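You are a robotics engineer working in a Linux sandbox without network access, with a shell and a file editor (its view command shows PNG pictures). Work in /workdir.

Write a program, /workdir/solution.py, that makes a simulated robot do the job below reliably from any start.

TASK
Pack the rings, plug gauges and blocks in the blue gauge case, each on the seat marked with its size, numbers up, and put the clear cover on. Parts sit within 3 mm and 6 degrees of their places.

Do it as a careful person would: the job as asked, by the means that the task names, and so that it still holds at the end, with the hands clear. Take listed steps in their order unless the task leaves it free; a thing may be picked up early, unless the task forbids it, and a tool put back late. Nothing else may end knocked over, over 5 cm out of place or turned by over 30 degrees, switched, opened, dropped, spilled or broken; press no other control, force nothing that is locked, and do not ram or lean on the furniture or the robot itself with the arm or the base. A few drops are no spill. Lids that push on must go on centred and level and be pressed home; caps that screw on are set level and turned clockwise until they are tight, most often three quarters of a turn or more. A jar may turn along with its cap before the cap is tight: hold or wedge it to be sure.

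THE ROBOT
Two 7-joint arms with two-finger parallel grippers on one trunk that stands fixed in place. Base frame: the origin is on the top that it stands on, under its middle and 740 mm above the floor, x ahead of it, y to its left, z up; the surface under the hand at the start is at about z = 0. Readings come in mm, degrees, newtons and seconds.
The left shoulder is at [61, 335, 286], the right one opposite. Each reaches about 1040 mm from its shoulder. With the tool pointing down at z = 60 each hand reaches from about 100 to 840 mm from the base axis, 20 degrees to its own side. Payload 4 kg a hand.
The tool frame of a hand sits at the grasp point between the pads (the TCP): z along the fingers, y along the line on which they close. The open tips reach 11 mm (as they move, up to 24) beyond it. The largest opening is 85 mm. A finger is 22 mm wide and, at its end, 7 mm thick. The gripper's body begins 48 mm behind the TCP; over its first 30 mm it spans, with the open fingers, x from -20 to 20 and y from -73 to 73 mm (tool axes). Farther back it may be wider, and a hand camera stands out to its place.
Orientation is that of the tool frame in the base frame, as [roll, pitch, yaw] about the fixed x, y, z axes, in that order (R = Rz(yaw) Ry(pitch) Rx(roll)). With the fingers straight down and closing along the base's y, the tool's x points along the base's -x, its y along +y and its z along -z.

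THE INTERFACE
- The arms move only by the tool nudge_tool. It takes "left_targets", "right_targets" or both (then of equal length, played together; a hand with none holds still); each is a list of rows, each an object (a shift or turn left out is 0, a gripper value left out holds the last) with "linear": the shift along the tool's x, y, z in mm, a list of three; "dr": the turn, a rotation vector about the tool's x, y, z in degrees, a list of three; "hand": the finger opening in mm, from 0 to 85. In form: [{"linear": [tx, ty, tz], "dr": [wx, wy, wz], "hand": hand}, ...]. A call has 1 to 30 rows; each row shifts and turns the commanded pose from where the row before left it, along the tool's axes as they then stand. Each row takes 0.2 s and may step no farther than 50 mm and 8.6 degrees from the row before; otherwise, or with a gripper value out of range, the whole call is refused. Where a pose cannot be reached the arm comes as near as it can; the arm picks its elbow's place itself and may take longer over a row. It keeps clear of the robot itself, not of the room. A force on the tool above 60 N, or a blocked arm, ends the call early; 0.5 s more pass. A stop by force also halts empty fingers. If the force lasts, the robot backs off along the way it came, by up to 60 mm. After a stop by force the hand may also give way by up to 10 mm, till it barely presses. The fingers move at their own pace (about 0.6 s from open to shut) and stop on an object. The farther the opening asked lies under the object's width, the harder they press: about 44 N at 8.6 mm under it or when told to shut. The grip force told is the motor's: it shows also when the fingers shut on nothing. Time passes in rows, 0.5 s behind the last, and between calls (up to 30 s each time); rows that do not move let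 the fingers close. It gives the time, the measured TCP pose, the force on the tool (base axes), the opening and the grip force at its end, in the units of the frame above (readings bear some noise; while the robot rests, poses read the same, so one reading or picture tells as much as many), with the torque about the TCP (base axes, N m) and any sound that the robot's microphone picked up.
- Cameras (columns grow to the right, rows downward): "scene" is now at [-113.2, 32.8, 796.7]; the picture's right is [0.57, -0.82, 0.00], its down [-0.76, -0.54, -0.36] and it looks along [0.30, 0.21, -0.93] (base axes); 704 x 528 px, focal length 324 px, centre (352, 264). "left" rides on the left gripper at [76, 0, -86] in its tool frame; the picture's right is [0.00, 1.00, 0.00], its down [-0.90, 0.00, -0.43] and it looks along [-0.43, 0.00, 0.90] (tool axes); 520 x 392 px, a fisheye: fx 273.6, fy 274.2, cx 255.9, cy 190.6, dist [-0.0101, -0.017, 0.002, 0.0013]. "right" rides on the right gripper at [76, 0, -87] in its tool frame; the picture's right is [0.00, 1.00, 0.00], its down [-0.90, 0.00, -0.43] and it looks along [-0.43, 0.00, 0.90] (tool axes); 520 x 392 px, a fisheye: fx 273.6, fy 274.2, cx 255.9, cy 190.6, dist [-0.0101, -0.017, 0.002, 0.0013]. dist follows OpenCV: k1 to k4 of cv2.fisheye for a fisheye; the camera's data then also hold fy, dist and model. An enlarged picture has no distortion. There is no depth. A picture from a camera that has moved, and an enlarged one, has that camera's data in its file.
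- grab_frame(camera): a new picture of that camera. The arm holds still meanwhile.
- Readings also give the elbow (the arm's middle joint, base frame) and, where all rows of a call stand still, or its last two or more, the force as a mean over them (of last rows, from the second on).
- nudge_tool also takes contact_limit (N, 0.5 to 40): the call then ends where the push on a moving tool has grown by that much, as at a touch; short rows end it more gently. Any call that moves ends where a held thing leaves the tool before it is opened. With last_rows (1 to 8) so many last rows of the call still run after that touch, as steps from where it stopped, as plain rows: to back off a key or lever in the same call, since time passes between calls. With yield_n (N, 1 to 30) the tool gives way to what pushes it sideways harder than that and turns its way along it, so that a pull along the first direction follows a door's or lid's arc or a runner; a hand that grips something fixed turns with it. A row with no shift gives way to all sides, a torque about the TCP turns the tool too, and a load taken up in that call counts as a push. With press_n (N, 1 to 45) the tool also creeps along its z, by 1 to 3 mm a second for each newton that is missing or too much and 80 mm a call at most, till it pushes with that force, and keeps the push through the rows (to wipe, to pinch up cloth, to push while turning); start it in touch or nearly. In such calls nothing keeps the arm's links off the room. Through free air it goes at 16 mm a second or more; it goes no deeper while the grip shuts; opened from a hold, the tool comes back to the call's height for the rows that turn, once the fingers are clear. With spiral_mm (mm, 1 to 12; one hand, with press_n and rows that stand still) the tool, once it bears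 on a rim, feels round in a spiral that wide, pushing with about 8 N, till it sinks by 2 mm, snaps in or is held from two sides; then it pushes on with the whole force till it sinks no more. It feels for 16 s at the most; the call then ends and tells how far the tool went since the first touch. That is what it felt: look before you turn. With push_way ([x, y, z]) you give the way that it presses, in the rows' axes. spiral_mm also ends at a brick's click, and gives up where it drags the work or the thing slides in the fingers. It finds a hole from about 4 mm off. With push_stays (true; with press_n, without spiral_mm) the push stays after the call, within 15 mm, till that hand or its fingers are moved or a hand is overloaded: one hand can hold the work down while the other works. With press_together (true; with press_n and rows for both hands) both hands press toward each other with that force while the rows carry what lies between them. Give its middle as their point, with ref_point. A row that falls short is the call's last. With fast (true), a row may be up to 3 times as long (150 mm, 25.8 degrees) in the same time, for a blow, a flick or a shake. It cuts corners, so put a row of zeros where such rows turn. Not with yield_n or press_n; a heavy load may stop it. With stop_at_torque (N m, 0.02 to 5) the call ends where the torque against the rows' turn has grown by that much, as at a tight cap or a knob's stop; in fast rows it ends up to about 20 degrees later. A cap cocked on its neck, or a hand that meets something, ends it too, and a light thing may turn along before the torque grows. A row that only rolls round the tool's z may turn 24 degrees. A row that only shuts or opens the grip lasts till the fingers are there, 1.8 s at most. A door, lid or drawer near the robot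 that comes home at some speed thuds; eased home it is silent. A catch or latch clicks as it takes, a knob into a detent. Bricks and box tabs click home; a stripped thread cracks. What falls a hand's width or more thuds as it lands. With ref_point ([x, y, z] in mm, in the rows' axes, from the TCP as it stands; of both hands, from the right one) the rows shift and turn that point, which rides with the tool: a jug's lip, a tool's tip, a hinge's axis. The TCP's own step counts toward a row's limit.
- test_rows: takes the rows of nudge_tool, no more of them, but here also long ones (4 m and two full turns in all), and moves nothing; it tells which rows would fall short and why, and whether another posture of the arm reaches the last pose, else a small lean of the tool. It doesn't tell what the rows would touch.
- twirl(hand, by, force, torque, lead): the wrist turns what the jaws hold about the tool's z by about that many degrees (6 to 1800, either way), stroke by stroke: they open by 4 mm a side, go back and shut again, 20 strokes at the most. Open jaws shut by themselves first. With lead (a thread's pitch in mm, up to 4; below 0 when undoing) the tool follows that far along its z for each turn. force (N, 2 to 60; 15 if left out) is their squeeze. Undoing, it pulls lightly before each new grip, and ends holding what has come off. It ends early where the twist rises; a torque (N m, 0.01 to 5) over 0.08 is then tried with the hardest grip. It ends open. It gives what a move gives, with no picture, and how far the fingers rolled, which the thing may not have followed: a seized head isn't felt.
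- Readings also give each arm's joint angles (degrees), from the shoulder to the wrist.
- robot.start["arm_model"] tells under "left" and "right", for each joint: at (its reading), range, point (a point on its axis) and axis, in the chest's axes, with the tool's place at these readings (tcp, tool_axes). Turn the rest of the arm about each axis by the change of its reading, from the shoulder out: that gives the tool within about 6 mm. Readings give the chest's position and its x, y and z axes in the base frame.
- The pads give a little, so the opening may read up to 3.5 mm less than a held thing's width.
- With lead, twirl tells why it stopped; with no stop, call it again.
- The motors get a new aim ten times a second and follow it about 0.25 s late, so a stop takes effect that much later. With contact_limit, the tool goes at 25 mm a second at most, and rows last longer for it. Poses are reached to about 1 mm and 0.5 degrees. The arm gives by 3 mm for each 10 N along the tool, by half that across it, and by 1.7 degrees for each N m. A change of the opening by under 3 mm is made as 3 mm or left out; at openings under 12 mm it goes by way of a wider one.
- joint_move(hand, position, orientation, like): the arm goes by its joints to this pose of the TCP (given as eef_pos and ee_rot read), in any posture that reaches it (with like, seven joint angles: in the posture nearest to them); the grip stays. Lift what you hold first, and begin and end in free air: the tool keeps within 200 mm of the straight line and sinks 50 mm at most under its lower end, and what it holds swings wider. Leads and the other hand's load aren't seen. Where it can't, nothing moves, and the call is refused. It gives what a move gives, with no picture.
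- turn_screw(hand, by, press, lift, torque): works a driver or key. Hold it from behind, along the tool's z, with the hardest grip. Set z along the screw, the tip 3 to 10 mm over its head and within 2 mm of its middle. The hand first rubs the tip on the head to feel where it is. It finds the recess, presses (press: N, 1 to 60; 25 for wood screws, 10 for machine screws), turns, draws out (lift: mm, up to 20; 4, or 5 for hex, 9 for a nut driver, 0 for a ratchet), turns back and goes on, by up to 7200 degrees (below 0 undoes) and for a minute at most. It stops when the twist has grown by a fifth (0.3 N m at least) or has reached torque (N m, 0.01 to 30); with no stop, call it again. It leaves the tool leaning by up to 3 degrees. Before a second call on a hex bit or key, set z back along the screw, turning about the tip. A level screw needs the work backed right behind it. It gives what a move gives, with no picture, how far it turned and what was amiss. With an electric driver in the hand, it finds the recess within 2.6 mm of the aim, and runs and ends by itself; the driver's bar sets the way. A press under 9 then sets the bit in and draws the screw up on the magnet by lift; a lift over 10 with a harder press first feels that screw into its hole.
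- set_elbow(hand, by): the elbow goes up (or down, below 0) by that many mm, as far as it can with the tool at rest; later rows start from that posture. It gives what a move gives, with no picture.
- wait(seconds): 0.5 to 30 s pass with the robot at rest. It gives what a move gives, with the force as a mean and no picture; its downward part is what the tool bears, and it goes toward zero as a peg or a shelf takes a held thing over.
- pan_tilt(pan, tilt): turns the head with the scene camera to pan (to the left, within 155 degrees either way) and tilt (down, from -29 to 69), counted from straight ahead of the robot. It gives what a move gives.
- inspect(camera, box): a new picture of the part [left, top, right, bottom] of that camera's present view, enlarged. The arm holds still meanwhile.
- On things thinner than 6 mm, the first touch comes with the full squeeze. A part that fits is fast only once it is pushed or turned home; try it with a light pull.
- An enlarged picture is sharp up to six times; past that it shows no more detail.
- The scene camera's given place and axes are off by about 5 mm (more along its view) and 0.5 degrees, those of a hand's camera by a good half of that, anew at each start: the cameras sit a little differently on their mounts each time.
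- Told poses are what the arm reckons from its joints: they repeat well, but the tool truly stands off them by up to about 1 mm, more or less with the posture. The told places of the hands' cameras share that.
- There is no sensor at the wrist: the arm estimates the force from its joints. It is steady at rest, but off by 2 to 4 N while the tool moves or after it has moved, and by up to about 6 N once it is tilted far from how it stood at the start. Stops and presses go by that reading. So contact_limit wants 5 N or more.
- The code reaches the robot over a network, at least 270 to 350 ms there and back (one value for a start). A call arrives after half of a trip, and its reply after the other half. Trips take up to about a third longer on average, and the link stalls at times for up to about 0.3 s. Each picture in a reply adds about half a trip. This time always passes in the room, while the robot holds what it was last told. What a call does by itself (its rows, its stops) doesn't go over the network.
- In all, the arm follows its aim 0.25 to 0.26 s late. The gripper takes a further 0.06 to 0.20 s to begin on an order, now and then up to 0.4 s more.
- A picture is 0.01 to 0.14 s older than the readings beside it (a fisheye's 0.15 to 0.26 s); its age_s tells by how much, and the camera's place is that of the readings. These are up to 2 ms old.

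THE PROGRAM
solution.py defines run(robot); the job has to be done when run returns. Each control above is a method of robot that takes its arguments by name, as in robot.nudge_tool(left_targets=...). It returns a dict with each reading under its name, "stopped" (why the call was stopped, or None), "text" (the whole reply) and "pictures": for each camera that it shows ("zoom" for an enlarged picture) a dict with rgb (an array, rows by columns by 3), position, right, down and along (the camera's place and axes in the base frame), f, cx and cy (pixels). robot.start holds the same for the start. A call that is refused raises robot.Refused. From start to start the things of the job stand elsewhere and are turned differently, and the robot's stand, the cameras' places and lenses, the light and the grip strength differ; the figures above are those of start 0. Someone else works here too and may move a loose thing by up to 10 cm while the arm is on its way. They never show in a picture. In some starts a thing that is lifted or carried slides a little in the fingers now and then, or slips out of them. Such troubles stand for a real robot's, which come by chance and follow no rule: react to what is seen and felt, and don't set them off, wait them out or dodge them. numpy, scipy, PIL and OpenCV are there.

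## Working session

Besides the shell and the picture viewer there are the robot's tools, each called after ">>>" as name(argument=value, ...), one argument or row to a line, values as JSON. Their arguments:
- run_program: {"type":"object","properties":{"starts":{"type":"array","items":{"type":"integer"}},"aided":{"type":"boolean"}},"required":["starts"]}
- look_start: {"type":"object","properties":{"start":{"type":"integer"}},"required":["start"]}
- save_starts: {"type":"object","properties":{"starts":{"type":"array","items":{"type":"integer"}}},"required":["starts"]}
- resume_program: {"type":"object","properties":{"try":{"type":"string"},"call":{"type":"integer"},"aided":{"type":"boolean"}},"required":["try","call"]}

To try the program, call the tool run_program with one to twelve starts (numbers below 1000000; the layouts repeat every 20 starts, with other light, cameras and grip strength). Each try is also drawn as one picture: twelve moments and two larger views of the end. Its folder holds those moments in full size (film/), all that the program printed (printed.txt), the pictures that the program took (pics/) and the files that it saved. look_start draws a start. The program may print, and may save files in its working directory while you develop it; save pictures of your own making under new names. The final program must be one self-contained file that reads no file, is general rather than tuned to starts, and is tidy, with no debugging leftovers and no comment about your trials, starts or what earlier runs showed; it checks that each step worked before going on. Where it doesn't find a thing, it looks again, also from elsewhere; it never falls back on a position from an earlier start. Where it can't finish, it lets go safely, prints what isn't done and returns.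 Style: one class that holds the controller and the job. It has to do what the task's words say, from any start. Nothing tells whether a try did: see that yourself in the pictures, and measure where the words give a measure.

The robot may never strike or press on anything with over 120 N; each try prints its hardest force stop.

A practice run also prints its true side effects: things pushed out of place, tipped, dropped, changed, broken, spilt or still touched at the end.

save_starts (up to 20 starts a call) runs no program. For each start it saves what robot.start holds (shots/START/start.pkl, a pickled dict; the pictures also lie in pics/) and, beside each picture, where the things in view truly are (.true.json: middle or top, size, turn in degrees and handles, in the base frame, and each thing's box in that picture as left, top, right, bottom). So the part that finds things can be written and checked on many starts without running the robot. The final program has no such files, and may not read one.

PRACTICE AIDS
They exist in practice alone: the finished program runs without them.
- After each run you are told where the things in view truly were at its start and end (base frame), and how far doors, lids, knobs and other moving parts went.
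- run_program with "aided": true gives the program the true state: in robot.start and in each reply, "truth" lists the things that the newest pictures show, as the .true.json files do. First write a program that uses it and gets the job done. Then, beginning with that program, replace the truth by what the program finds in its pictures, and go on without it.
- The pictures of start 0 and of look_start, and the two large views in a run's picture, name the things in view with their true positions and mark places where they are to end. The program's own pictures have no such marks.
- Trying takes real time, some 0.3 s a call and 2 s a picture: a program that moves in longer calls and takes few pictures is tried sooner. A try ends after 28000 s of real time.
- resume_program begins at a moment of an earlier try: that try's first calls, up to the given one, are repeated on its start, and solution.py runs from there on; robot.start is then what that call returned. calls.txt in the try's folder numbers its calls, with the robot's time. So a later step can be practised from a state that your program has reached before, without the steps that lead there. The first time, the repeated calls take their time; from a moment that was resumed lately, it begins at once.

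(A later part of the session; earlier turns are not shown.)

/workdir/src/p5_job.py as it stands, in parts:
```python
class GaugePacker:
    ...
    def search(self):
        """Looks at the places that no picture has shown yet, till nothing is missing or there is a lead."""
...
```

>>> run_program(
  starts=[52,53,54,55,56,57,58,59,60,61,62,63],
  aided=true,
)

```text
start 52: the program ran to its end; ended at 794 s after 559 calls; force stops 0; side effects: none; picture: runs/020_start52/film.png
truly, at the start (base frame, mm): setting ring middle [303.0, -108.0, 8.0], turned 15.0 degrees; setting ring middle [-36.0, 189.0, 8.0], turned -31.0 degrees; setting ring middle [279.0, -10.0, 8.0], turned -105.0 degrees; plug gauge middle [0.0, 288.0, 31.0], turned 164.0 degrees; plug gauge middle [291.0, -169.0, 31.0], turned -77.0 degrees; plug gauge middle [-67.0, 105.0, 31.0], turned 108.0 degrees; plug gauge middle [267.0, 90.0, 31.0], turned 80.0 degrees; length block middle [227.0, -98.0, 10.0], turned 62.0 degrees; length block middle [393.0, -126.0, 10.0], turned 122.0 degrees; dust cover middle [291.0, 542.0, 51.0], turned 23.0 degrees; gauge case middle [235.0, 250.0, 24.0], turned 90.0 degrees
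truly, at the end (base frame, mm): setting ring middle [280.0, 176.0, 44.0], turned 30.0 degrees; setting ring middle [280.0, 245.0, 44.0], turned 74.0 degrees; setting ring middle [280.0, 319.0, 44.0], turned -30.0 degrees; plug gauge middle [167.0, 172.0, 51.0], turned -136.0 degrees; plug gauge middle [167.0, 224.0, 51.0], turned 43.0 degrees; plug gauge middle [167.0, 276.0, 51.0], turned -72.0 degrees; plug gauge middle [167.0, 328.0, 51.0], turned 140.0 degrees; length block middle [220.0, 195.0, 39.0], turned 90.0 degrees; length block middle [220.0, 295.0, 39.0], turned 90.0 degrees; dust cover middle [235.0, 250.0, 67.0], turned 90.0 degrees; deburring brush middle [300.0, -885.0, 31.0], turned 90.0 degrees; drill middle [97.0, -783.0, 56.0], turned 90.0 degrees
Trying again: the block slipped out of the fingers.
Trying again: the ring slipped out of the fingers.
Trying again: the cover does not go into its seat.
Trying again: the case has been moved.
Trying again: the cover has moved.
Trying again: the case has been moved.
Trying again: the cover slipped out of the fingers.
All gauges are packed and the cover is on.

start 53: the program ran to its end; ended at 668 s after 484 calls; force stops 0; side effects: none; picture: runs/020_start53/film.png
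truly, at the start (base frame, mm): setting ring middle [231.0, 18.0, 8.0], turned 113.0 degrees; setting ring middle [166.0, -66.0, 8.0], turned 156.0 degrees; setting ring middle [506.0, -160.0, 8.0], turned 61.0 degrees; plug gauge middle [43.0, -70.0, 31.0], turned -6.0 degrees; plug gauge middle [443.0, 211.0, 31.0], turned -169.0 degrees; plug gauge middle [355.0, 250.0, 31.0], turned 19.0 degrees; plug gauge middle [454.0, -341.0, 31.0], turned -68.0 degrees; length block middle [267.0, 175.0, 10.0], turned -77.0 degrees; length block middle [118.0, 117.0, 10.0], turned 11.0 degrees; dust cover middle [418.0, -515.0, 51.0], turned 39.0 degrees; plug gauge stand middle [420.0, 65.0, 11.0], turned -90.0 degrees; gauge case middle [315.0, -200.0, 24.0], turned -90.0 degrees
truly, at the end (base frame, mm): setting ring middle [270.0, -126.0, 44.0], turned 98.0 degrees; setting ring middle [270.0, -195.0, 44.0], turned -143.0 degrees; setting ring middle [270.0, -269.0, 44.0], turned 31.0 degrees; plug gauge middle [383.0, -122.0, 51.0], turned 9.0 degrees; plug gauge middle [383.0, -174.0, 51.0], turned -154.0 degrees; plug gauge middle [383.0, -226.0, 51.0], turned -116.0 degrees; plug gauge middle [383.0, -278.0, 51.0], turned -54.0 degrees; length block middle [329.0, -145.0, 39.0], turned -90.0 degrees; length block middle [329.0, -245.0, 39.0], turned 90.0 degrees; dust cover middle [315.0, -201.0, 67.0], turned 90.0 degrees; drill middle [453.0, 833.0, 56.0], turned -90.0 degrees; end mill middle [453.0, 905.0, 50.0], turned -90.0 degrees
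Trying again: the case has been moved.
Trying again: the cover does not go into its seat.
Trying again: the cover does not go into its seat.
All gauges are packed and the cover is on.

start 54: the program ran to its end; ended at 792 s after 545 calls; force stops 0; side effects: none; picture: runs/020_start54/film.png
truly, at the start (base frame, mm): setting ring middle [155.0, 33.0, 8.0], turned -33.0 degrees; setting ring middle [421.0, -253.0, 8.0], turned 68.0 degrees; setting ring middle [496.0, 10.0, 8.0], turned -175.0 degrees; plug gauge middle [227.0, 37.0, 31.0], turned -73.0 degrees; plug gauge middle [418.0, 154.0, 31.0], turned 77.0 degrees; plug gauge middle [297.0, -32.0, 31.0], turned -17.0 degrees; plug gauge middle [255.0, -90.0, 31.0], turned 92.0 degrees; length block middle [70.0, -74.0, 10.0], turned -64.0 degrees; length block middle [263.0, 210.0, 10.0], turned 175.0 degrees; dust cover middle [186.0, -545.0, 51.0], turned -129.0 degrees; plug gauge stand middle [370.0, 15.0, 11.0], turned -90.0 degrees; gauge case middle [265.0, -250.0, 24.0], turned -90.0 degrees
truly, at the end (base frame, mm): setting ring middle [220.0, -176.0, 44.0], turned -18.0 degrees; setting ring middle [220.0, -244.0, 44.0], turned 38.0 degrees; setting ring middle [220.0, -318.0, 44.0], turned 140.0 degrees; plug gauge middle [333.0, -172.0, 51.0], turned -133.0 degrees; plug gauge middle [333.0, -224.0, 51.0], turned 47.0 degrees; plug gauge middle [333.0, -276.0, 51.0], turned 108.0 degrees; plug gauge middle [333.0, -328.0, 51.0], turned 122.0 degrees; length block middle [280.0, -195.0, 39.0], turned -90.0 degrees; length block middle [280.0, -295.0, 39.0], turned -90.0 degrees; dust cover middle [265.0, -250.0, 67.0], turned 90.0 degrees; collet board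 middle [295.0, 855.0, 12.0], turned -90.0 degrees; reamer middle [403.0, 927.0, 58.0], turned -90.0 degrees
Trying again: the plug slipped out of the fingers.
Trying again: the cover slipped out of the fingers.
Trying again: the cover does not go into its seat.
Trying again: the cover does not go into its seat.
All gauges are packed and the cover is on.

start 55: the program ran to its end; ended at 1396 s after 977 calls; force stops 0; side effects: gc cover is still touched; picture: runs/020_start55/film.png
truly, at the start (base frame, mm): setting ring middle [542.0, -166.0, 8.0], turned 158.0 degrees; setting ring middle [104.0, -43.0, 8.0], turned 109.0 degrees; setting ring middle [113.0, -230.0, 8.0], turned 35.0 degrees; plug gauge middle [280.0, -73.0, 31.0], turned -166.0 degrees; plug gauge middle [458.0, -158.0, 31.0], turned -139.0 degrees; plug gauge middle [358.0, -256.0, 31.0], turned -55.0 degrees; plug gauge middle [465.0, -285.0, 31.0], turned -32.0 degrees; length block middle [361.0, -181.0, 10.0], turned 70.0 degrees; length block middle [516.0, 187.0, 10.0], turned 39.0 degrees; dust cover middle [257.0, 507.0, 51.0], turned -11.0 degrees; gauge case middle [335.0, 150.0, 24.0], turned 90.0 degrees; plug gauge stand middle [230.0, -115.0, 11.0], turned 90.0 degrees
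truly, at the end (base frame, mm): setting ring middle [381.0, 76.0, 44.0], turned -97.0 degrees; setting ring middle [380.0, 144.0, 44.0], turned 135.0 degrees; setting ring middle [380.0, 218.0, 44.0], turned 20.0 degrees; plug gauge middle [268.0, 71.0, 51.0], turned -169.0 degrees; plug gauge middle [267.0, 123.0, 51.0], turned -106.0 degrees; plug gauge middle [267.0, 175.0, 51.0], turned -23.0 degrees; plug gauge middle [267.0, 227.0, 51.0], turned 92.0 degrees; length block middle [321.0, 94.0, 39.0], turned 91.0 degrees; length block middle [320.0, 194.0, 39.0], turned 91.0 degrees; dust cover middle [402.0, -579.0, 263.0], turned 40.0 degrees
Trying again: the plug slipped out of the fingers.
Trying again: the ring slipped out of the fingers.
Trying again: the cover does not go into its seat.
Trying again: the cover does not go into its seat.
Trying again: the cover slipped out of the fingers.
Trying again: the cover slipped out of the fingers.
Trying again: the case has been moved.
Trying again: the case has been moved.
Trying again: the case has been moved.
Trying again: the case has been moved.
Trying again: the cover slipped out of the fingers.
Trying again: the cover does not go into its seat.
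Trying again: the case has been moved.
Trying again: the case has been moved.
Trying again: the case has been moved.
TBACKS: raise ValueError("too many setbacks")
                                    ^^^^^^^^^^^^^^^^^^^^^^^^^^^^^^^^^^^^^
ValueError: too many setbacks

start 56: the program ran to its end; ended at 642 s after 444 calls; force stops 0; side effects: none; picture: runs/020_start56/film.png
truly, at the start (base frame, mm): setting ring middle [581.0, 81.0, 8.0], turned 172.0 degrees; setting ring middle [133.0, -68.0, 8.0], turned 140.0 degrees; setting ring middle [416.0, -221.0, 8.0], turned -4.0 degrees; plug gauge middle [425.0, -18.0, 31.0], turned -99.0 degrees; plug gauge middle [324.0, 103.0, 31.0], turned 130.0 degrees; plug gauge middle [131.0, 161.0, 31.0], turned 56.0 degrees; plug gauge middle [190.0, 184.0, 31.0], turned 76.0 degrees; length block middle [333.0, 29.0, 10.0], turned 123.0 degrees; length block middle [499.0, -78.0, 10.0], turned -122.0 degrees; dust cover middle [279.0, 504.0, 51.0], turned -169.0 degrees; gauge case middle [335.0, 250.0, 24.0], turned 90.0 degrees; plug gauge stand middle [230.0, -15.0, 11.0], turned 90.0 degrees
truly, at the end (base frame, mm): setting ring middle [380.0, 176.0, 44.0], turned -173.0 degrees; setting ring middle [380.0, 245.0, 44.0], turned 75.0 degrees; setting ring middle [380.0, 319.0, 44.0], turned 149.0 degrees; plug gauge middle [267.0, 172.0, 51.0], turned -55.0 degrees; plug gauge middle [267.0, 224.0, 51.0], turned 146.0 degrees; plug gauge middle [267.0, 276.0, 51.0], turned 71.0 degrees; plug gauge middle [267.0, 328.0, 51.0], turned 99.0 degrees; length block middle [320.0, 196.0, 39.0], turned 90.0 degrees; length block middle [320.0, 295.0, 39.0], turned -90.0 degrees; dust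 cover middle [335.0, 249.0, 67.0], turned 90.0 degrees; drill middle [197.0, -783.0, 56.0], turned 90.0 degrees; deburring brush middle [400.0, -885.0, 31.0], turned 90.0 degrees; collet board middle [305.0, -855.0, 12.0], turned 90.0 degrees; end mill middle [197.0, -855.0, 50.0], turned 90.0 degrees
Trying again: the block has moved.
Trying again: the cover does not go into its seat.
Trying again: the cover slipped out of the fingers.
Trying again: the cover does not go into its seat.
All gauges are packed and the cover is on.

start 57: the program ran to its end; ended at 409 s after 300 calls; force stops 0; side effects: none; picture: runs/020_start57/film.png
truly, at the start (base frame, mm): setting ring middle [530.0, 206.0, 8.0], turned -126.0 degrees; setting ring middle [505.0, -121.0, 8.0], turned -176.0 degrees; setting ring middle [295.0, 148.0, 8.0], turned 167.0 degrees; plug gauge middle [609.0, 47.0, 31.0], turned 91.0 degrees; plug gauge middle [437.0, -221.0, 31.0], turned -174.0 degrees; plug gauge middle [171.0, 5.0, 31.0], turned 144.0 degrees; plug gauge middle [306.0, -35.0, 31.0], turned -130.0 degrees; length block middle [233.0, -33.0, 10.0], turned -127.0 degrees; length block middle [124.0, -191.0, 10.0], turned -157.0 degrees; dust cover middle [434.0, -516.0, 51.0], turned -152.0 degrees; plug gauge stand middle [420.0, 65.0, 11.0], turned -90.0 degrees; gauge case middle [315.0, -200.0, 24.0], turned -90.0 degrees
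truly, at the end (base frame, mm): setting ring middle [270.0, -126.0, 44.0], turned 163.0 degrees; setting ring middle [270.0, -195.0, 44.0], turned 138.0 degrees; setting ring middle [270.0, -269.0, 44.0], turned -178.0 degrees; plug gauge middle [383.0, -122.0, 51.0], turned 76.0 degrees; plug gauge middle [383.0, -175.0, 51.0], turned -144.0 degrees; plug gauge middle [383.0, -227.0, 51.0], turned 99.0 degrees; plug gauge middle [383.0, -278.0, 51.0], turned -85.0 degrees; length block middle [330.0, -146.0, 39.0], turned -90.0 degrees; length block middle [330.0, -246.0, 39.0], turned -90.0 degrees; dust cover middle [314.0, -200.0, 67.0], turned -90.0 degrees; drill middle [453.0, 833.0, 56.0], turned -90.0 degrees; end mill middle [453.0, 905.0, 50.0], turned -90.0 degrees
All gauges are packed and the cover is on.

start 58: the program ran to its end; ended at 1506 s after 1066 calls; force stops 0; side effects: gc cover is still touched; picture: runs/020_start58/film.png
truly, at the start (base frame, mm): setting ring middle [169.0, 252.0, 8.0], turned 70.0 degrees; setting ring middle [106.0, -81.0, 8.0], turned -112.0 degrees; setting ring middle [483.0, -81.0, 8.0], turned 174.0 degrees; plug gauge middle [170.0, 110.0, 31.0], turned 142.0 degrees; plug gauge middle [534.0, 223.0, 31.0], turned -131.0 degrees; plug gauge middle [446.0, 23.0, 31.0], turned 34.0 degrees; plug gauge middle [342.0, 41.0, 31.0], turned -28.0 degrees; length block middle [193.0, 164.0, 10.0], turned -106.0 degrees; length block middle [169.0, -207.0, 10.0], turned -24.0 degrees; dust cover middle [448.0, 551.0, 51.0], turned 43.0 degrees; plug gauge stand middle [230.0, -15.0, 11.0], turned 90.0 degrees; gauge case middle [335.0, 250.0, 24.0], turned 90.0 degrees
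truly, at the end (base frame, mm): setting ring middle [381.0, 176.0, 44.0], turned 55.0 degrees; setting ring middle [380.0, 245.0, 44.0], turned -171.0 degrees; setting ring middle [380.0, 319.0, 44.0], turned -81.0 degrees; plug gauge middle [267.0, 172.0, 51.0], turned 157.0 degrees; plug gauge middle [267.0, 224.0, 51.0], turned -162.0 degrees; plug gauge middle [267.0, 276.0, 51.0], turned 49.0 degrees; plug gauge middle [267.0, 328.0, 51.0], turned 16.0 degrees; length block middle [320.0, 195.0, 39.0], turned -89.0 degrees; length block middle [320.0, 295.0, 39.0], turned 90.0 degrees; dust cover middle [400.0, 580.0, 260.0], turned 140.0 degrees; drill middle [197.0, -783.0, 56.0], turned 90.0 degrees; deburring brush middle [400.0, -885.0, 31.0], turned 90.0 degrees; collet board middle [305.0, -855.0, 12.0], turned 90.0 degrees; end mill middle [197.0, -855.0, 50.0], turned 90.0 degrees
Trying again: the cover has moved.
Trying again: the cover does not go into its seat.
Trying again: the cover slipped out of the fingers.
Trying again: the cover does not go into its seat.
Trying again: the cover does not go into its seat.
Trying again: the cover does not go into its seat.
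Trying again: the cover does not go into its seat.
Trying again: the cover does not go into its seat.
Trying again: the cover does not go into its seat.
Trying again: the cover does not go into its seat.
Trying again: the cover slipped out of the fingers.
Trying again: the case has been moved.
Trying again: the cover slipped out of the fingers.
Trying again: the cover does not go into its seat.
TBACKS: raise ValueError("too many setbacks")
                                    ^^^^^^^^^^^^^^^^^^^^^^^^^^^^^^^^^^^^^
ValueError: too many setbacks

start 59: the program ran to its end; ended at 885 s after 624 calls; force stops 0; side effects: none; picture: runs/020_start59/film.png
truly, at the start (base frame, mm): setting ring middle [236.0, 104.0, 8.0], turned 178.0 degrees; setting ring middle [389.0, 242.0, 8.0], turned 120.0 degrees; setting ring middle [140.0, -25.0, 8.0], turned 74.0 degrees; plug gauge middle [483.0, 123.0, 31.0], turned 0.0 degrees; plug gauge middle [532.0, -200.0, 31.0], turned -96.0 degrees; plug gauge middle [225.0, 169.0, 31.0], turned -159.0 degrees; plug gauge middle [353.0, 91.0, 31.0], turned -120.0 degrees; length block middle [216.0, 30.0, 10.0], turned 87.0 degrees; length block middle [478.0, -130.0, 10.0], turned 64.0 degrees; dust cover middle [387.0, -546.0, 51.0], turned 58.0 degrees; gauge case middle [315.0, -200.0, 24.0], turned -90.0 degrees; plug gauge stand middle [420.0, 65.0, 11.0], turned -90.0 degrees
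truly, at the end (base frame, mm): setting ring middle [270.0, -126.0, 44.0], turned 149.0 degrees; setting ring middle [270.0, -195.0, 44.0], turned -104.0 degrees; setting ring middle [270.0, -269.0, 44.0], turned 76.0 degrees; plug gauge middle [383.0, -122.0, 51.0], turned -14.0 degrees; plug gauge middle [383.0, -174.0, 51.0], turned -51.0 degrees; plug gauge middle [383.0, -226.0, 51.0], turned 172.0 degrees; plug gauge middle [383.0, -278.0, 51.0], turned 151.0 degrees; length block middle [329.0, -145.0, 39.0], turned 90.0 degrees; length block middle [330.0, -245.0, 39.0], turned 90.0 degrees; dust cover middle [315.0, -200.0, 67.0], turned 90.0 degrees; drill middle [453.0, 833.0, 56.0], turned -90.0 degrees; end mill middle [453.0, 905.0, 50.0], turned -90.0 degrees
Trying again: the block slipped out of the fingers.
Trying again: the cover slipped out of the fingers.
Trying again: the cover does not go into its seat.
Trying again: the cover slipped out of the fingers.
Trying again: the cover does not go into its seat.
Trying again: the cover does not go into its seat.
All gauges are packed and the cover is on.

start 60: the program ran to its end; ended at 1784 s after 1208 calls; force stops 0; side effects: gc cover is still touched; picture: runs/020_start60/film.png
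truly, at the start (base frame, mm): setting ring middle [290.0, -169.0, 8.0], turned 73.0 degrees; setting ring middle [46.0, 181.0, 8.0], turned 161.0 degrees; setting ring middle [461.0, -103.0, 8.0], turned -1.0 degrees; plug gauge middle [199.0, -199.0, 31.0], turned 138.0 degrees; plug gauge middle [46.0, -76.0, 31.0], turned -19.0 degrees; plug gauge middle [109.0, 158.0, 31.0], turned -50.0 degrees; plug gauge middle [449.0, 170.0, 31.0], turned 165.0 degrees; length block middle [105.0, 28.0, 10.0], turned -43.0 degrees; length block middle [391.0, -162.0, 10.0], turned 174.0 degrees; dust cover middle [248.0, 513.0, 51.0], turned -155.0 degrees; gauge case middle [285.0, 200.0, 24.0], turned 90.0 degrees
truly, at the end (base frame, mm): setting ring middle [331.0, 125.0, 44.0], turned 103.0 degrees; setting ring middle [331.0, 194.0, 44.0], turned 176.0 degrees; setting ring middle [332.0, 268.0, 44.0], turned 14.0 degrees; plug gauge middle [218.0, 122.0, 51.0], turned 108.0 degrees; plug gauge middle [218.0, 173.0, 51.0], turned 26.0 degrees; plug gauge middle [219.0, 226.0, 51.0], turned -5.0 degrees; plug gauge middle [219.0, 278.0, 51.0], turned 169.0 degrees; length block middle [271.0, 145.0, 39.0], turned -90.0 degrees; length block middle [272.0, 244.0, 39.0], turned -90.0 degrees; dust cover middle [288.0, 200.0, 138.0], turned 90.0 degrees; gauge case middle [287.0, 199.0, 24.0], turned 90.0 degrees; plug gauge stand middle [180.0, -65.0, 11.0], turned 90.0 degrees; drill middle [147.0, -833.0, 56.0], turned 90.0 degrees
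Trying again: the cover does not go into its seat.
Trying again: the cover does not go into its seat.
Trying again: the cover does not go into its seat.
Trying again: the cover does not go into its seat.
Trying again: the cover does not go into its seat.
Trying again: the cover does not go into its seat.
Trying again: the cover does not go into its seat.
Trying again: the cover does not go into its seat.
Trying again: the cover does not go into its seat.
Trying again: the cover does not go into its seat.
Trying again: the cover does not go into its seat.
Trying again: the cover does not go into its seat.
Trying again: the cover does not go into its seat.
Trying again: the cover does not go into its seat.
TBACKS: raise ValueError("too many setbacks")
                                    ^^^^^^^^^^^^^^^^^^^^^^^^^^^^^^^^^^^^^
ValueError: too many setbacks

start 61: the program ran to its end; ended at 1712 s after 1203 calls; force stops 0; side effects: gc cover is still touched; picture: runs/020_start61/film.png
truly, at the start (base frame, mm): setting ring middle [423.0, -39.0, 8.0], turned -72.0 degrees; setting ring middle [259.0, -213.0, 8.0], turned -8.0 degrees; setting ring middle [70.0, 141.0, 8.0], turned 172.0 degrees; plug gauge middle [179.0, -290.0, 31.0], turned -168.0 degrees; plug gauge middle [363.0, -154.0, 31.0], turned -24.0 degrees; plug gauge middle [225.0, -47.0, 31.0], turned 89.0 degrees; plug gauge middle [279.0, -19.0, 31.0], turned 39.0 degrees; length block middle [288.0, -89.0, 10.0], turned -177.0 degrees; length block middle [434.0, -144.0, 10.0], turned 178.0 degrees; dust cover middle [311.0, 469.0, 51.0], turned -89.0 degrees; gauge case middle [235.0, 150.0, 24.0], turned 90.0 degrees
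truly, at the end (base frame, mm): setting ring middle [281.0, 76.0, 44.0], turned -28.0 degrees; setting ring middle [280.0, 145.0, 44.0], turned 82.0 degrees; setting ring middle [280.0, 218.0, 44.0], turned 158.0 degrees; plug gauge middle [168.0, 72.0, 51.0], turned -63.0 degrees; plug gauge middle [168.0, 123.0, 51.0], turned -84.0 degrees; plug gauge middle [168.0, 175.0, 51.0], turned 30.0 degrees; plug gauge middle [168.0, 227.0, 51.0], turned 54.0 degrees; length block middle [221.0, 95.0, 39.0], turned -89.0 degrees; length block middle [221.0, 194.0, 39.0], turned -89.0 degrees; dust cover middle [235.0, 149.0, 137.0], turned -90.0 degrees; gauge case middle [235.0, 150.0, 24.0], turned 90.0 degrees; plug gauge stand middle [130.0, -115.0, 11.0], turned 90.0 degrees
Trying again: the cover does not go into its seat.
Trying again: the cover does not go into its seat.
Trying again: the cover does not go into its seat.
Trying again: the cover does not go into its seat.
Trying again: the cover does not go into its seat.
Trying again: the cover does not go into its seat.
Trying again: the cover does not go into its seat.
Trying again: the cover does not go into its seat.
Trying again: the cover does not go into its seat.
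Trying again: the cover does not go into its seat.
Trying again: the cover does not go into its seat.
Trying again: the case has been moved.
Trying again: the cover does not go into its seat.
Trying again: the cover does not go into its seat.
TBACKS: raise ValueError("too many setbacks")
                                    ^^^^^^^^^^^^^^^^^^^^^^^^^^^^^^^^^^^^^
ValueError: too many setbacks

start 62: the program ran to its end; ended at 1664 s after 1229 calls; force stops 0; side effects: gc cover is still touched; picture: runs/020_start62/film.png
truly, at the start (base frame, mm): setting ring middle [534.0, -193.0, 8.0], turned -68.0 degrees; setting ring middle [401.0, 9.0, 8.0], turned -88.0 degrees; setting ring middle [313.0, -8.0, 8.0], turned 127.0 degrees; plug gauge middle [488.0, -51.0, 31.0], turned -143.0 degrees; plug gauge middle [127.0, 25.0, 31.0], turned -143.0 degrees; plug gauge middle [358.0, -167.0, 31.0], turned 168.0 degrees; plug gauge middle [305.0, -289.0, 31.0], turned -75.0 degrees; length block middle [147.0, -148.0, 10.0], turned -94.0 degrees; length block middle [129.0, 113.0, 10.0], turned 19.0 degrees; dust cover middle [378.0, 517.0, 51.0], turned -162.0 degrees; gauge case middle [335.0, 200.0, 24.0], turned 90.0 degrees; plug gauge stand middle [230.0, -65.0, 11.0], turned 90.0 degrees
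truly, at the end (base frame, mm): setting ring middle [381.0, 126.0, 44.0], turned -24.0 degrees; setting ring middle [380.0, 195.0, 44.0], turned -74.0 degrees; setting ring middle [381.0, 269.0, 44.0], turned 128.0 degrees; plug gauge middle [268.0, 122.0, 51.0], turned -113.0 degrees; plug gauge middle [267.0, 174.0, 51.0], turned 157.0 degrees; plug gauge middle [267.0, 225.0, 51.0], turned -102.0 degrees; plug gauge middle [267.0, 278.0, 51.0], turned -91.0 degrees; length block middle [320.0, 145.0, 39.0], turned -90.0 degrees; length block middle [320.0, 245.0, 39.0], turned 90.0 degrees; dust cover middle [337.0, 199.0, 138.0], turned 90.0 degrees; gauge case middle [335.0, 200.0, 24.0], turned 90.0 degrees; plug gauge stand middle [230.0, -65.0, 11.0], turned 90.0 degrees; drill middle [197.0, -833.0, 56.0], turned 90.0 degrees
Trying again: the cover does not go into its seat.
Trying again: the cover does not go into its seat.
Trying again: the cover does not go into its seat.
Trying again: the cover does not go into its seat.
Trying again: the cover does not go into its seat.
Trying again: the cover does not go into its seat.
Trying again: the cover does not go into its seat.
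Trying again: the cover does not go into its seat.
Trying again: the cover does not go into its seat.
Trying again: the cover does not go into its seat.
Trying again: the cover does not go into its seat.
Trying again: the cover does not go into its seat.
Trying again: the cover does not go into its seat.
Trying again: the cover does not go into its seat.
TBACKS: raise ValueError("too many setbacks")
                                    ^^^^^^^^^^^^^^^^^^^^^^^^^^^^^^^^^^^^^
ValueError: too many setbacks

start 63: the program ran to its end; ended at 519 s after 384 calls; force stops 0; side effects: none; picture: runs/020_start63/film.png
truly, at the start (base frame, mm): setting ring middle [282.0, -200.0, 8.0], turned -14.0 degrees; setting ring middle [125.0, 3.0, 8.0], turned -144.0 degrees; setting ring middle [522.0, 55.0, 8.0], turned -116.0 degrees; plug gauge middle [487.0, 164.0, 31.0], turned -162.0 degrees; plug gauge middle [186.0, 102.0, 31.0], turned 112.0 degrees; plug gauge middle [318.0, -28.0, 31.0], turned 73.0 degrees; plug gauge middle [178.0, 224.0, 31.0], turned -16.0 degrees; length block middle [475.0, -122.0, 10.0], turned -14.0 degrees; length block middle [307.0, 49.0, 10.0], turned 102.0 degrees; dust cover middle [309.0, 589.0, 51.0], turned 133.0 degrees; gauge case middle [335.0, 250.0, 24.0], turned 90.0 degrees; plug gauge stand middle [230.0, -15.0, 11.0], turned 90.0 degrees
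truly, at the end (base frame, mm): setting ring middle [380.0, 176.0, 44.0], turned -44.0 degrees; setting ring middle [380.0, 245.0, 44.0], turned 111.0 degrees; setting ring middle [380.0, 319.0, 44.0], turned -174.0 degrees; plug gauge middle [267.0, 172.0, 51.0], turned -117.0 degrees; plug gauge middle [267.0, 224.0, 51.0], turned 68.0 degrees; plug gauge middle [267.0, 276.0, 51.0], turned 118.0 degrees; plug gauge middle [267.0, 328.0, 51.0], turned -46.0 degrees; length block middle [320.0, 195.0, 39.0], turned 90.0 degrees; length block middle [320.0, 295.0, 39.0], turned 90.0 degrees; dust cover middle [335.0, 251.0, 67.0], turned 90.0 degrees; drill middle [197.0, -783.0, 56.0], turned 90.0 degrees; deburring brush middle [400.0, -885.0, 31.0], turned 90.0 degrees; collet board middle [305.0, -855.0, 12.0], turned 90.0 degrees; end mill middle [197.0, -855.0, 50.0], turned 90.0 degrees
Trying again: the ring slipped out of the fingers.
Trying again: the cover does not go into its seat.
All gauges are packed and the cover is on.
```

```bash
cd /workdir; grep -n -A22 "lined up cover" runs/020_start60/dev.txt | head -40 | cut -c1-200; for r in runs/020_start*; do grep -A40 "lined up cover" $r/dev.txt | grep -E "held|inserted|SETBACK" | head -3 | cut -c1-170; echo; done
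```

```text
124:[257 360s] lined up cover None left tilt 0>0 w18 to 0 cost 0.5 direct True [247.8 513.1   0. ] TRUE-EST [0.2, -0.1, 0.0] tilt 0 (est 0.0) dyaw -0.2 [-36.  -3.   8. 120.   0.  63.  18.]
125-[259 364s]   fit take cover s0.94 n165 labels 0 moved [-0.2, 0.5, 2.1] r[-0.0, 0.0, 0.0]
126-[266 377s]   held s0.88 n98 w18.2 d [ 0.   0.7 -1.6] [-0.2  0.1 -0.2] TRUE-EST [0.5, 0.4, -1.7] tilt 0 (est 0.2) dyaw -0.7
127-[266 377s]   fit locate_case case s0.92 n76 labels 4 moved [-0.0, 0.8, -0.2] r[0.0, -0.0, -0.0]
128-[269 381s]   held s0.92 n92 w18.2 d [ 0.4 -0.4 -0.1] [0.1 0.1 0.2] TRUE-EST [0.2, 0.4, -1.5] tilt 0 (est 0.1) dyaw -0.0
129-[269 381s]   fit locate_case case s0.86 n68 labels 5 moved [-0.0, -0.1, -0.6] r[0.0, -0.0, 0.0]
130-[271 386s]   stopped: in row 10 (left hand): the force on the tool changed by as muc [285.6 199.5 120.1]
131-[275 390s]   held s0.86 n98 w18.2 d [-0.3 -0.  -0.5] [-0.  -0.1  0.1] TRUE-EST [-0.1, 0.2, -2.7] tilt 0 (est 0.2) dyaw -0.5
132-[275 390s]   fit locate_case case s0.92 n77 labels 5 moved [0.1, -0.3, -0.2] r[0.0, -0.0, -0.0]
133-[278 394s]   held s0.87 n93 w18.2 d [0.5 0.4 0.7] [-0.1  0.2 -0. ] TRUE-EST [0.1, -0.1, -2.2] tilt 0 (est 0.5) dyaw 0.0
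134-[278 394s]   fit locate_case case s0.82 n63 labels 3 moved [0.2, 0.5, -0.7] r[-0.0, -0.0, 0.1]
135-[280 398s]   stopped: in row 9 (left hand): the force on the tool changed by as much [284.5 201.3 120.2]
136-[284 403s]   held s0.84 n98 w18.2 d [-0.2  0.5 -0.5] [-0.1 -0.  -0.2] TRUE-EST [-0.2, -0.1, -2.2] tilt 0 (est 0.2) dyaw -0.7
137-[284 403s]   fit locate_case case s0.92 n78 labels 5 moved [-0.1, -0.1, -0.3] r[0.0, -0.0, -0.1]
138-[287 407s]   held s0.92 n92 w18.2 d [ 0.3 -0.6 -0.1] [0.1 0.2 0.1] TRUE-EST [-0.1, -0.1, -1.9] tilt 0 (est 0.4) dyaw -0.0
139-[287 407s]   fit locate_case case s0.87 n67 labels 5 moved [-0.1, -0.1, -0.3] r[0.0, -0.0, 0.0]
140-[289 412s]   stopped: in row 10 (left hand): the force on the tool changed by as muc [284.8 199.4 120.1]
141-[290 413s]   stopped: in row 3 (left hand): the force on the tool changed by as much [284.9 199.4 120. ]
142-[292 415s]   held s0.83 n98 w18.2 d [ 0.7  0.1 -0.4] [-0.1  0.5  0. ] TRUE-EST [0.2, 0.2, -2.6] tilt 0 (est 0.2) dyaw -0.0
143-[292 415s]   fit locate_case case s0.92 n76 labels 4 moved [-0.1, 0.1, -0.2] r[-0.0, -0.0, -0.1]
144-[295 419s]   held s0.93 n93 w18.2 d [-0.3 -0.3  0.4] [ 0.  -0.2 -0.1] TRUE-EST [-0.3, 0.3, -1.4] tilt 0 (est 0.3) dyaw -0.6
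145-[295 419s]   fit locate_case case s0.86 n68 labels 5 moved [0.4, -0.2, -0.4] r[0.0, -0.0, 0.1]
146-[297 424s]   stopped: in row 9 (left hand): the force on the tool changed by as much [285.3 199.7 119.7]
--
169:[324 458s] lined up cover None left tilt 0>0 w18 to 0 cost 0.2 direct True [ 440.3 -100.7    0. ] TRUE-EST [0.7, 0.7, 0.0] tilt 0 (est 0.0) dyaw 0.0 [ 33.  43. -35.  60.  23.  83.  87.]
170-[326 461s]   fit take cover s0.93 n165 labels 0 moved [0.5, 0.1, 2.0] r[-0.0, -0.0, -0.0]
171-[333 474s]   held s0.87 n97 w18.2 d [-0.5  0.7 -1.7] [-0.2 -0.1 -0.1] TRUE-EST [0.3, 0.1, -1.7] tilt 0 (est 0.3) dyaw -0.5
172-[333 474s]   fit locate_case case s0.92 n78 labels 5 moved [-0.1, -0.1, -0.4] r[0.0, -0.0, -0.1]
173-[336 478s]   held s0.85 n90 w18.2 d [ 0.2 -0.2 -0.5] [ 0.1  0.1 -0. ] TRUE-EST [-0.1, 0.5, -1.3] tilt 0 (est 0.3) dyaw -0.1
174-[336 478s]   fit locate_case case s0.81 n67 labels 5 moved [-0.2, -0.0, -0.4] r[0.0, -0.0, 0.1]
175-[338 483s]   stopped: in row 10 (left hand): the force on the tool changed by as muc [284.6 198.3 119.2]
176-[339 485s]   stopped: in row 3 (left hand): the force on the tool changed by as much [284.7 198.3 119.3]
177-[341 487s]   held s0.85 n96 w18.2 d [ 0.1  0.6 -0.4] [-0.2  0.1 -0. ] TRUE-EST [0.4, 0.2, -2.0] tilt 0 (est 0.0) dyaw -0.1
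178-[341 487s]   fit locate_case case s0.91 n76 labels 4 moved [0.1, 0.2, -0.2] r[-0.0, -0.0, -0.1]
179-[344 490s]   held s0.90 n89 w18.2 d [ 0.2 -0.8  0. ] [ 0.2  0.1 -0. ] TRUE-EST [-0.5, 0.2, -2.0] tilt 0 (est 0.1) dyaw -0.6
180-[344 490s]   fit locate_case case s0.78 n65 labels 4 moved [-0.2, -0.5, -0.4] r[0.0, -0.0, 0.0]
181-[346 495s]   stopped: in row 10 (left hand): the force on the tool changed by as muc [284.9 199.2 119. ]
182-[347 497s]   stopped: in row 3 (left hand): the force on the tool changed by as much [285.1 199.2 119. ]
183-[349 499s]   held s0.83 n96 w18.2 d [-0.4  0.4  0.1] [-0.1 -0.1  0.1] TRUE-EST [-0.0, 0.2, -3.0] tilt 0 (est 0.1) dyaw -0.0
184-[349 499s]   fit locate_case case s0.92 n76 labels 4 moved [0.1, 0.3, -0.3] r[0.0, -0.0, -0.0]
[340 487s]   held s0.77 n86 w18.0 d [0.9 0.  1.7] [0.1 0.2 0.4] TRUE-EST [-0.2, -1.8, -2.5] tilt 0 (est 0.0) dyaw 0.1
[343 490s]   held s0.84 n81 w18.0 d [-0.4  0.7  0.1] [-0.2 -0.3 -0.1] TRUE-EST [0.4, -1.9, -2.3] tilt 0 (est 0.2) dyaw -0.0
[348 498s]   held s0.79 n86 w18.0 d [ 0.6 -0.7  0.1] [0.2 0.3 0. ] TRUE-EST [0.2, -1.8, -2.0] tilt 0 (est 0.2) dyaw 0.1

[294 394s]   held s0.83 n98 w18.0 d [-0.5  0.3 -1.2] [-0.4 -0.2  0.1] TRUE-EST [-0.2, 0.4, -1.3] tilt 0 (est 0.5) dyaw 0.2
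[297 398s]   held s0.91 n94 w18.0 d [ 0.7 -0.1 -0.7] [0.1 0.4 0. ] TRUE-EST [0.3, 0.5, -2.3] tilt 0 (est 0.2) dyaw 0.2
[297 398s] SETBACK the case has been moved

[342 488s]   stopped: in row 5 (right hand): the held thing left the tool; the comma [ 174.  -558.   174.3]
[342 488s] SETBACK the cover slipped out of the fingers
[374 541s]   held s0.85 n86 w18.0 d [-0.3  0.1 -1.4] [-0.1  0.  -0.1] TRUE-EST [-0.8, -0.5, -1.9] tilt 1 (est 0.3) dyaw 0.1

[369 524s]   held s0.86 n97 w18.0 d [-1.6 -0.3  1.7] [-0.1 -1.  -0.2] TRUE-EST [1.2, 0.7, -4.8] tilt 1 (est 1.1) dyaw -0.5
[372 528s]   held s0.84 n94 w18.0 d [ 0.9 -0.3  1.3] [ 0.1  0.5 -0.2] TRUE-EST [0.9, 0.6, -3.1] tilt 1 (est 0.8) dyaw -0.3
[377 536s]   held s0.91 n98 w18.0 d [-1.7  0.1 -0.1] [ 0.  -0.9  0. ] TRUE-EST [0.8, 0.5, -3.8] tilt 1 (est 0.5) dyaw -0.4

[292 406s]   held s0.77 n98 w18.0 d [-1.  -0.7 -2. ] [ 0.5 -0.5  0.1] TRUE-EST [-0.8, -0.1, -1.8] tilt 0 (est 0.3) dyaw -0.2
[295 410s]   held s0.81 n90 w18.0 d [ 0.2  0.1 -0.2] [-0.1  0.2  0.1] TRUE-EST [-0.9, -0.0, -1.6] tilt 0 (est 0.2) dyaw -0.2
[300 418s]   held s0.80 n96 w18.0 d [-1.1 -0.3 -0.5] [ 0.  -0.5 -0. ] TRUE-EST [-0.7, -0.0, -2.8] tilt 1 (est 0.6) dyaw 0.1

[290 392s]   held s0.71 n98 w18.0 d [-1.8  1.  -1.3] [-0.4 -0.9 -0. ] TRUE-EST [0.2, 0.4, -1.7] tilt 0 (est 1.2) dyaw 0.2
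[293 395s]   held s0.79 n92 w18.0 d [ 0.3  0.2 -0.8] [-0.   0.4 -0.1] TRUE-EST [0.6, -0.0, -1.9] tilt 1 (est 0.3) dyaw 0.2
[295 400s]   inserted; foot-seat [-0.5 -0.4  0.1] seat shift [ 0.3 -0.2 -0. ] F [-0.3, -1.0, -2.9]

[276 385s] SETBACK the cover has moved
[308 433s]   held s0.84 n98 w18.0 d [ 0.6  0.3 -2. ] [-0.1  0.3 -0.3] TRUE-EST [0.6, -0.1, -2.0] tilt 0 (est 0.1) dyaw 0.2
[311 436s]   held s0.83 n91 w18.0 d [ 0.2 -0.2  0. ] [-0.  -0.   0.2] TRUE-EST [0.2, -0.2, -1.9] tilt 0 (est 0.1) dyaw -0.2

[300 413s]   stopped: in row 7 (right hand): the held thing left the tool; the comma [ 392.5 -415.6  204.4]
[300 413s] SETBACK the cover slipped out of the fingers
[327 454s]   held s0.90 n98 w18.0 d [-1.5  0.9 -0.5] [-0.7 -1.  -0.3] TRUE-EST [1.0, -0.7, -0.9] tilt 2 (est 1.2) dyaw -0.3

[266 377s]   held s0.88 n98 w18.2 d [ 0.   0.7 -1.6] [-0.2  0.1 -0.2] TRUE-EST [0.5, 0.4, -1.7] tilt 0 (est 0.2) dyaw -0.7
[269 381s]   held s0.92 n92 w18.2 d [ 0.4 -0.4 -0.1] [0.1 0.1 0.2] TRUE-EST [0.2, 0.4, -1.5] tilt 0 (est 0.1) dyaw -0.0
[275 390s]   held s0.86 n98 w18.2 d [-0.3 -0.  -0.5] [-0.  -0.1  0.1] TRUE-EST [-0.1, 0.2, -2.7] tilt 0 (est 0.2) dyaw -0.5

[302 408s]   held s0.89 n95 w17.9 d [-0.  -0.3 -1.6] [ 0.1  0.1 -0.3] TRUE-EST [0.3, -1.1, -1.3] tilt 0 (est 0.3) dyaw -0.3
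[305 412s]   held s0.86 n90 w17.9 d [ 0.3  0.1 -0.4] [-0.1  0.2  0.1] TRUE-EST [0.1, -1.3, -1.4] tilt 0 (est 0.3) dyaw -0.2
[310 420s]   held s0.86 n96 w17.9 d [-0.3  0.1 -0.1] [ 0.2 -0.1 -0.1] TRUE-EST [0.1, -0.8, -2.7] tilt 0 (est 0.3) dyaw -0.3

[276 354s]   held s0.86 n98 w18.0 d [ 0.5  0.  -1.7] [-0.3  0.4  0.2] TRUE-EST [0.0, 0.3, -2.0] tilt 0 (est 0.6) dyaw 0.0
[279 357s]   held s0.88 n93 w18.0 d [ 0.2 -0.5 -0.1] [0.1 0.1 0.1] TRUE-EST [-0.5, 0.2, -1.8] tilt 0 (est 0.3) dyaw 0.1
[285 366s]   held s0.84 n99 w18.0 d [ 0.6  1.1 -0. ] [-0.6  0.3  0.1] TRUE-EST [-0.1, -0.2, -2.3] tilt 0 (est 0.8) dyaw 0.2

[306 406s]   held s0.80 n95 w18.0 d [-1.3  1.2 -1. ] [-0.5 -0.6  0.2] TRUE-EST [-1.0, 0.4, -1.2] tilt 0 (est 0.8) dyaw -0.1
[309 410s]   held s0.92 n91 w18.0 d [ 0.8 -0.8 -1. ] [ 0.4  0.6 -0.1] TRUE-EST [-0.4, 0.1, -1.7] tilt 1 (est 0.9) dyaw -0.2
[315 418s]   held s0.83 n100 w18.0 d [-0.4  0.   4.1] [ 0.  -0.2  0.2] TRUE-EST [-0.8, 0.7, -3.1] tilt 0 (est 0.4) dyaw -0.0
```

```bash
cd /workdir && for r in 018 019 020; do echo $r; python3 - $r <<'EOF'
import sys,glob,re,numpy as np
A={}
for f in glob.glob(f'/workdir/runs/{sys.argv[1]}_start*/dev.txt'):
    k=None;n=0
    for l in open(f):
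        m=re.search(r'lined up (\w+)',l)
        if m: k=m[1];n=0
        m=re.search(r'fit locate_case case s([\d.]+) n(\d+) labels (\d+)',l)
        if m and n<2: A.setdefault(k,[]).append([float(m[1]),int(m[2]),int(m[3])]); n+=1
for k,a in A.items(): a=np.array(a); print(k,len(a),'score',np.percentile(a[:,0],[0,5,25,50]).round(2),'labels',np.percentile(a[:,2],[0,5,50]))
EOF
done; grep -B3 "SETBACK the case" runs/020_start5[235]/dev.txt | cut -c1-170 | head -40; grep -B4 -A1 "has moved" runs/020_start5[268]/dev.txt | cut -c1-200
```

```text
018
block 48 score [0.98 0.99 1.   1.  ] labels [2. 2. 4.]
plug 96 score [0.95 0.98 1.   1.  ] labels [0. 0. 3.]
ring 72 score [0.9  0.98 1.   1.  ] labels [1. 1. 4.]
cover 24 score [0.8  0.83 0.85 0.88] labels [2. 3. 5.]
019
block 30 score [0.97 0.98 0.99 0.99] labels [2. 2. 4.]
plug 64 score [0.9  0.93 0.98 0.99] labels [0.   0.15 4.5 ]
ring 48 score [0.95 0.96 0.98 0.99] labels [0. 1. 4.]
cover 16 score [0.71 0.77 0.87 0.9 ] labels [2.  3.5 5. ]
020
block 48 score [0.98 0.98 1.   1.  ] labels [2. 2. 4.]
plug 96 score [0.94 0.99 1.   1.  ] labels [0. 0. 4.]
ring 72 score [0.84 0.95 0.99 1.  ] labels [1. 1. 4.]
cover 177 score [0.51 0.64 0.83 0.9 ] labels [2. 2. 4.]
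runs/020_start52/dev.txt-[406 582s]   fit locate_case case s0.96 n62 labels 3 moved [0.0, -0.1, -0.2] r[0.0, 0.0, 0.0]
runs/020_start52/dev.txt-[409 585s]   held s0.91 n91 w18.0 d [0.5 0.  0.3] [ 0.1  0.4 -0.1] TRUE-EST [0.1, -1.2, -2.4] tilt 0 (est 0.2) dyaw -0.1
runs/020_start52/dev.txt-[409 585s]   fit locate_case case s0.57 n53 labels 2 moved [-0.3, -0.2, -0.3] r[0.0, 0.0, 0.1]
runs/020_start52/dev.txt:[409 585s] SETBACK the case has been moved
--
runs/020_start52/dev.txt-[478 679s]   fit locate_case case s0.96 n62 labels 3 moved [0.1, -0.0, -0.2] r[0.0, 0.0, 0.0]
runs/020_start52/dev.txt-[481 682s]   held s0.95 n87 w18.0 d [ 1.  -0.1 -0. ] [ 0.1  0.6 -0.2] TRUE-EST [0.8, -0.6, -2.0] tilt 0 (est 0.2) dyaw -0.6
runs/020_start52/dev.txt-[481 682s]   fit locate_case case s0.60 n52 labels 2 moved [-0.2, 0.1, -0.3] r[0.0, 0.0, 0.1]
runs/020_start52/dev.txt:[481 682s] SETBACK the case has been moved
--
runs/020_start53/dev.txt-[294 394s]   fit locate_case case s0.94 n77 labels 4 moved [0.3, 0.2, 0.2] r[-0.0, 0.0, -0.1]
runs/020_start53/dev.txt-[297 398s]   held s0.91 n94 w18.0 d [ 0.7 -0.1 -0.7] [0.1 0.4 0. ] TRUE-EST [0.3, 0.5, -2.3] tilt 0 (est 0.2) dyaw 0.2
runs/020_start53/dev.txt-[297 398s]   fit locate_case case s0.57 n65 labels 3 moved [-0.1, 0.2, -0.1] r[-0.0, -0.0, -0.1]
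runs/020_start53/dev.txt:[297 398s] SETBACK the case has been moved
--
runs/020_start55/dev.txt-[571 821s]   fit locate_case case s0.94 n77 labels 4 moved [0.1, -0.0, -0.2] r[-0.0, 0.0, -0.1]
runs/020_start55/dev.txt-[574 824s]   held s0.85 n90 w18.0 d [1.1 0.  0.2] [ 0.1  0.6 -0.2] TRUE-EST [-0.9, 2.0, -1.6] tilt 0 (est 0.4) dyaw -0.4
runs/020_start55/dev.txt-[574 824s]   fit locate_case case s0.58 n60 labels 2 moved [0.1, 0.4, -0.2] r[0.0, -0.0, 0.1]
runs/020_start55/dev.txt:[574 824s] SETBACK the case has been moved
--
runs/020_start55/dev.txt-[630 905s]   fit locate_case case s0.95 n77 labels 4 moved [0.4, 0.2, -0.1] r[-0.0, 0.0, -0.1]
runs/020_start55/dev.txt-[633 909s]   held s0.81 n93 w18.0 d [0.6 0.2 1.4] [ 0.2  0.3 -0.3] TRUE-EST [-1.3, 2.0, -3.5] tilt 1 (est 0.0) dyaw 0.5
runs/020_start55/dev.txt-[633 909s]   fit locate_case case s0.58 n60 labels 2 moved [-0.0, -0.1, -0.6] r[0.0, 0.0, 0.1]
runs/020_start55/dev.txt:[633 909s] SETBACK the case has been moved
--
runs/020_start55/dev.txt-[689 988s]   fit locate_case case s0.94 n76 labels 4 moved [-0.1, -0.2, -0.2] r[-0.0, 0.0, -0.1]
runs/020_start55/dev.txt-[692 992s]   held s0.89 n91 w18.0 d [ 0.5 -0.3  0.5] [0.2 0.4 0. ] TRUE-EST [-1.0, 2.1, -1.8] tilt 1 (est 0.3) dyaw -0.2
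runs/020_start55/dev.txt-[692 992s]   fit locate_case case s0.46 n60 labels 2 moved [-0.4, 0.4, -0.4] r[0.0, 0.0, -0.1]
runs/020_start55/dev.txt:[692 992s] SETBACK the case has been moved
--
runs/020_start55/dev.txt-[748 1073s]   fit locate_case case s0.95 n77 labels 4 moved [-0.1, -0.3, -0.1] r[-0.0, 0.0, -0.1]
runs/020_start55/dev.txt-[751 1076s]   held s0.93 n96 w18.0 d [ 0.8 -0.7  1. ] [ 0.2  0.4 -0.2] TRUE-EST [-1.0, 2.1, -2.7] tilt 0 (est 0.3) dyaw -0.6
runs/020_start55/dev.txt-[751 1076s]   fit locate_case case s0.53 n64 labels 3 moved [-0.3, 0.6, -0.6] r[-0.0, 0.0, 0.0]
runs/020_start55/dev.txt:[751 1076s] SETBACK the case has been moved
--
runs/020_start55/dev.txt-[863 1238s]   fit locate_case case s0.94 n76 labels 4 moved [-0.4, 0.4, -0.0] r[-0.0, 0.0, 0.0]
runs/020_start55/dev.txt-[866 1242s]   held s0.82 n89 w18.0 d [1.  0.1 0.8] [ 0.2  0.6 -0.1] TRUE-EST [-1.0, 1.7, -2.3] tilt 1 (est 0.6) dyaw -0.3
runs/020_start55/dev.txt-[866 1242s]   fit locate_case case s0.56 n61 labels 2 moved [-0.2, 0.2, -0.5] r[-0.0, 0.0, 0.0]
runs/020_start55/dev.txt:[866 1242s] SETBACK the case has been moved
--
runs/020_start52/dev.txt-[430 617s] == cover None loose [500.   0.   0.]
runs/020_start52/dev.txt-[435 623s]   fit follow cover s0.81 n186 labels 0 moved [-0.0, -0.0, 2.2] r[-0.0, 0.0, 0.0]
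runs/020_start52/dev.txt-[437 623s] lined up cover None left tilt 15>15 w18 to 0 cost 1.8 direct True [500.5  -1.1   0. ] TRUE-EST [0.5, -0.9, 0.0] tilt 0 (est 0.0) dyaw -0.0 [ 22.  34. -45.  82.  40.
runs/020_start52/dev.txt-[439 626s]   fit take cover s0.13 n169 labels 0 moved [11.5, 5.7, 1.4] r[0.0, -0.0, 7.6]
runs/020_start52/dev.txt:[439 626s] SETBACK the cover has moved
runs/020_start52/dev.txt-[442 629s] recovered ca(234,251) st(131,-14) co!(483,72)
--
runs/020_start56/dev.txt-[28 48s]   fit follow block s1.00 n90 labels 0 moved [0.0, 0.0, 0.0] r[-0.0, 0.0, 0.0]
runs/020_start56/dev.txt-[29 48s]   fit ink block 0.72
runs/020_start56/dev.txt-[31 48s] lined up block 40 right tilt 0>0 w20 to 0 cost 0.1 direct True [333.   30.6   0. ] TRUE-EST [0.0, -1.6, 0.0] tilt 0 (est 0.0) dyaw -0.3 [ 39.  28. -20.  96.  12.  58.
runs/020_start56/dev.txt-[33 53s]   fit take block s0.00 n90 labels 0 moved [0.0, 0.0, 0.0] r[-0.0, 0.0, -0.0]
runs/020_start56/dev.txt:[33 53s] SETBACK the block has moved
runs/020_start56/dev.txt-[36 57s] recovered ca(335,251) st(230,-14) bl55(499,-77) bl40!(333,31) ri25(133,-66) ri30(417,-219) ri20(582,83) pl20(190,186) pl(132,163) pl(324,104) pl(426,-16) co(279,504) 
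--
runs/020_start58/dev.txt-[265 370s] == cover None loose [448. 554.   0.]
runs/020_start58/dev.txt-[272 382s]   fit follow cover s0.86 n174 labels 0 moved [0.0, 0.0, 2.5] r[-0.0, 0.0, -0.0]
runs/020_start58/dev.txt-[274 382s] lined up cover None left tilt 0>0 w18 to 0 cost 0.2 direct True [448.5 550.4   0. ] TRUE-EST [-0.5, 0.6, 0.0] tilt 0 (est 0.0) dyaw -0.1 [-17.  22.  18.  90.  -7.  
runs/020_start58/dev.txt-[276 385s]   fit take cover s0.01 n163 labels 0 moved [-0.0, -0.1, -0.0] r[-0.0, -0.0, -0.1]
runs/020_start58/dev.txt:[276 385s] SETBACK the cover has moved
runs/020_start58/dev.txt-[279 388s] recovered ca(336,250) st(230,-14) co!(508,570)
```

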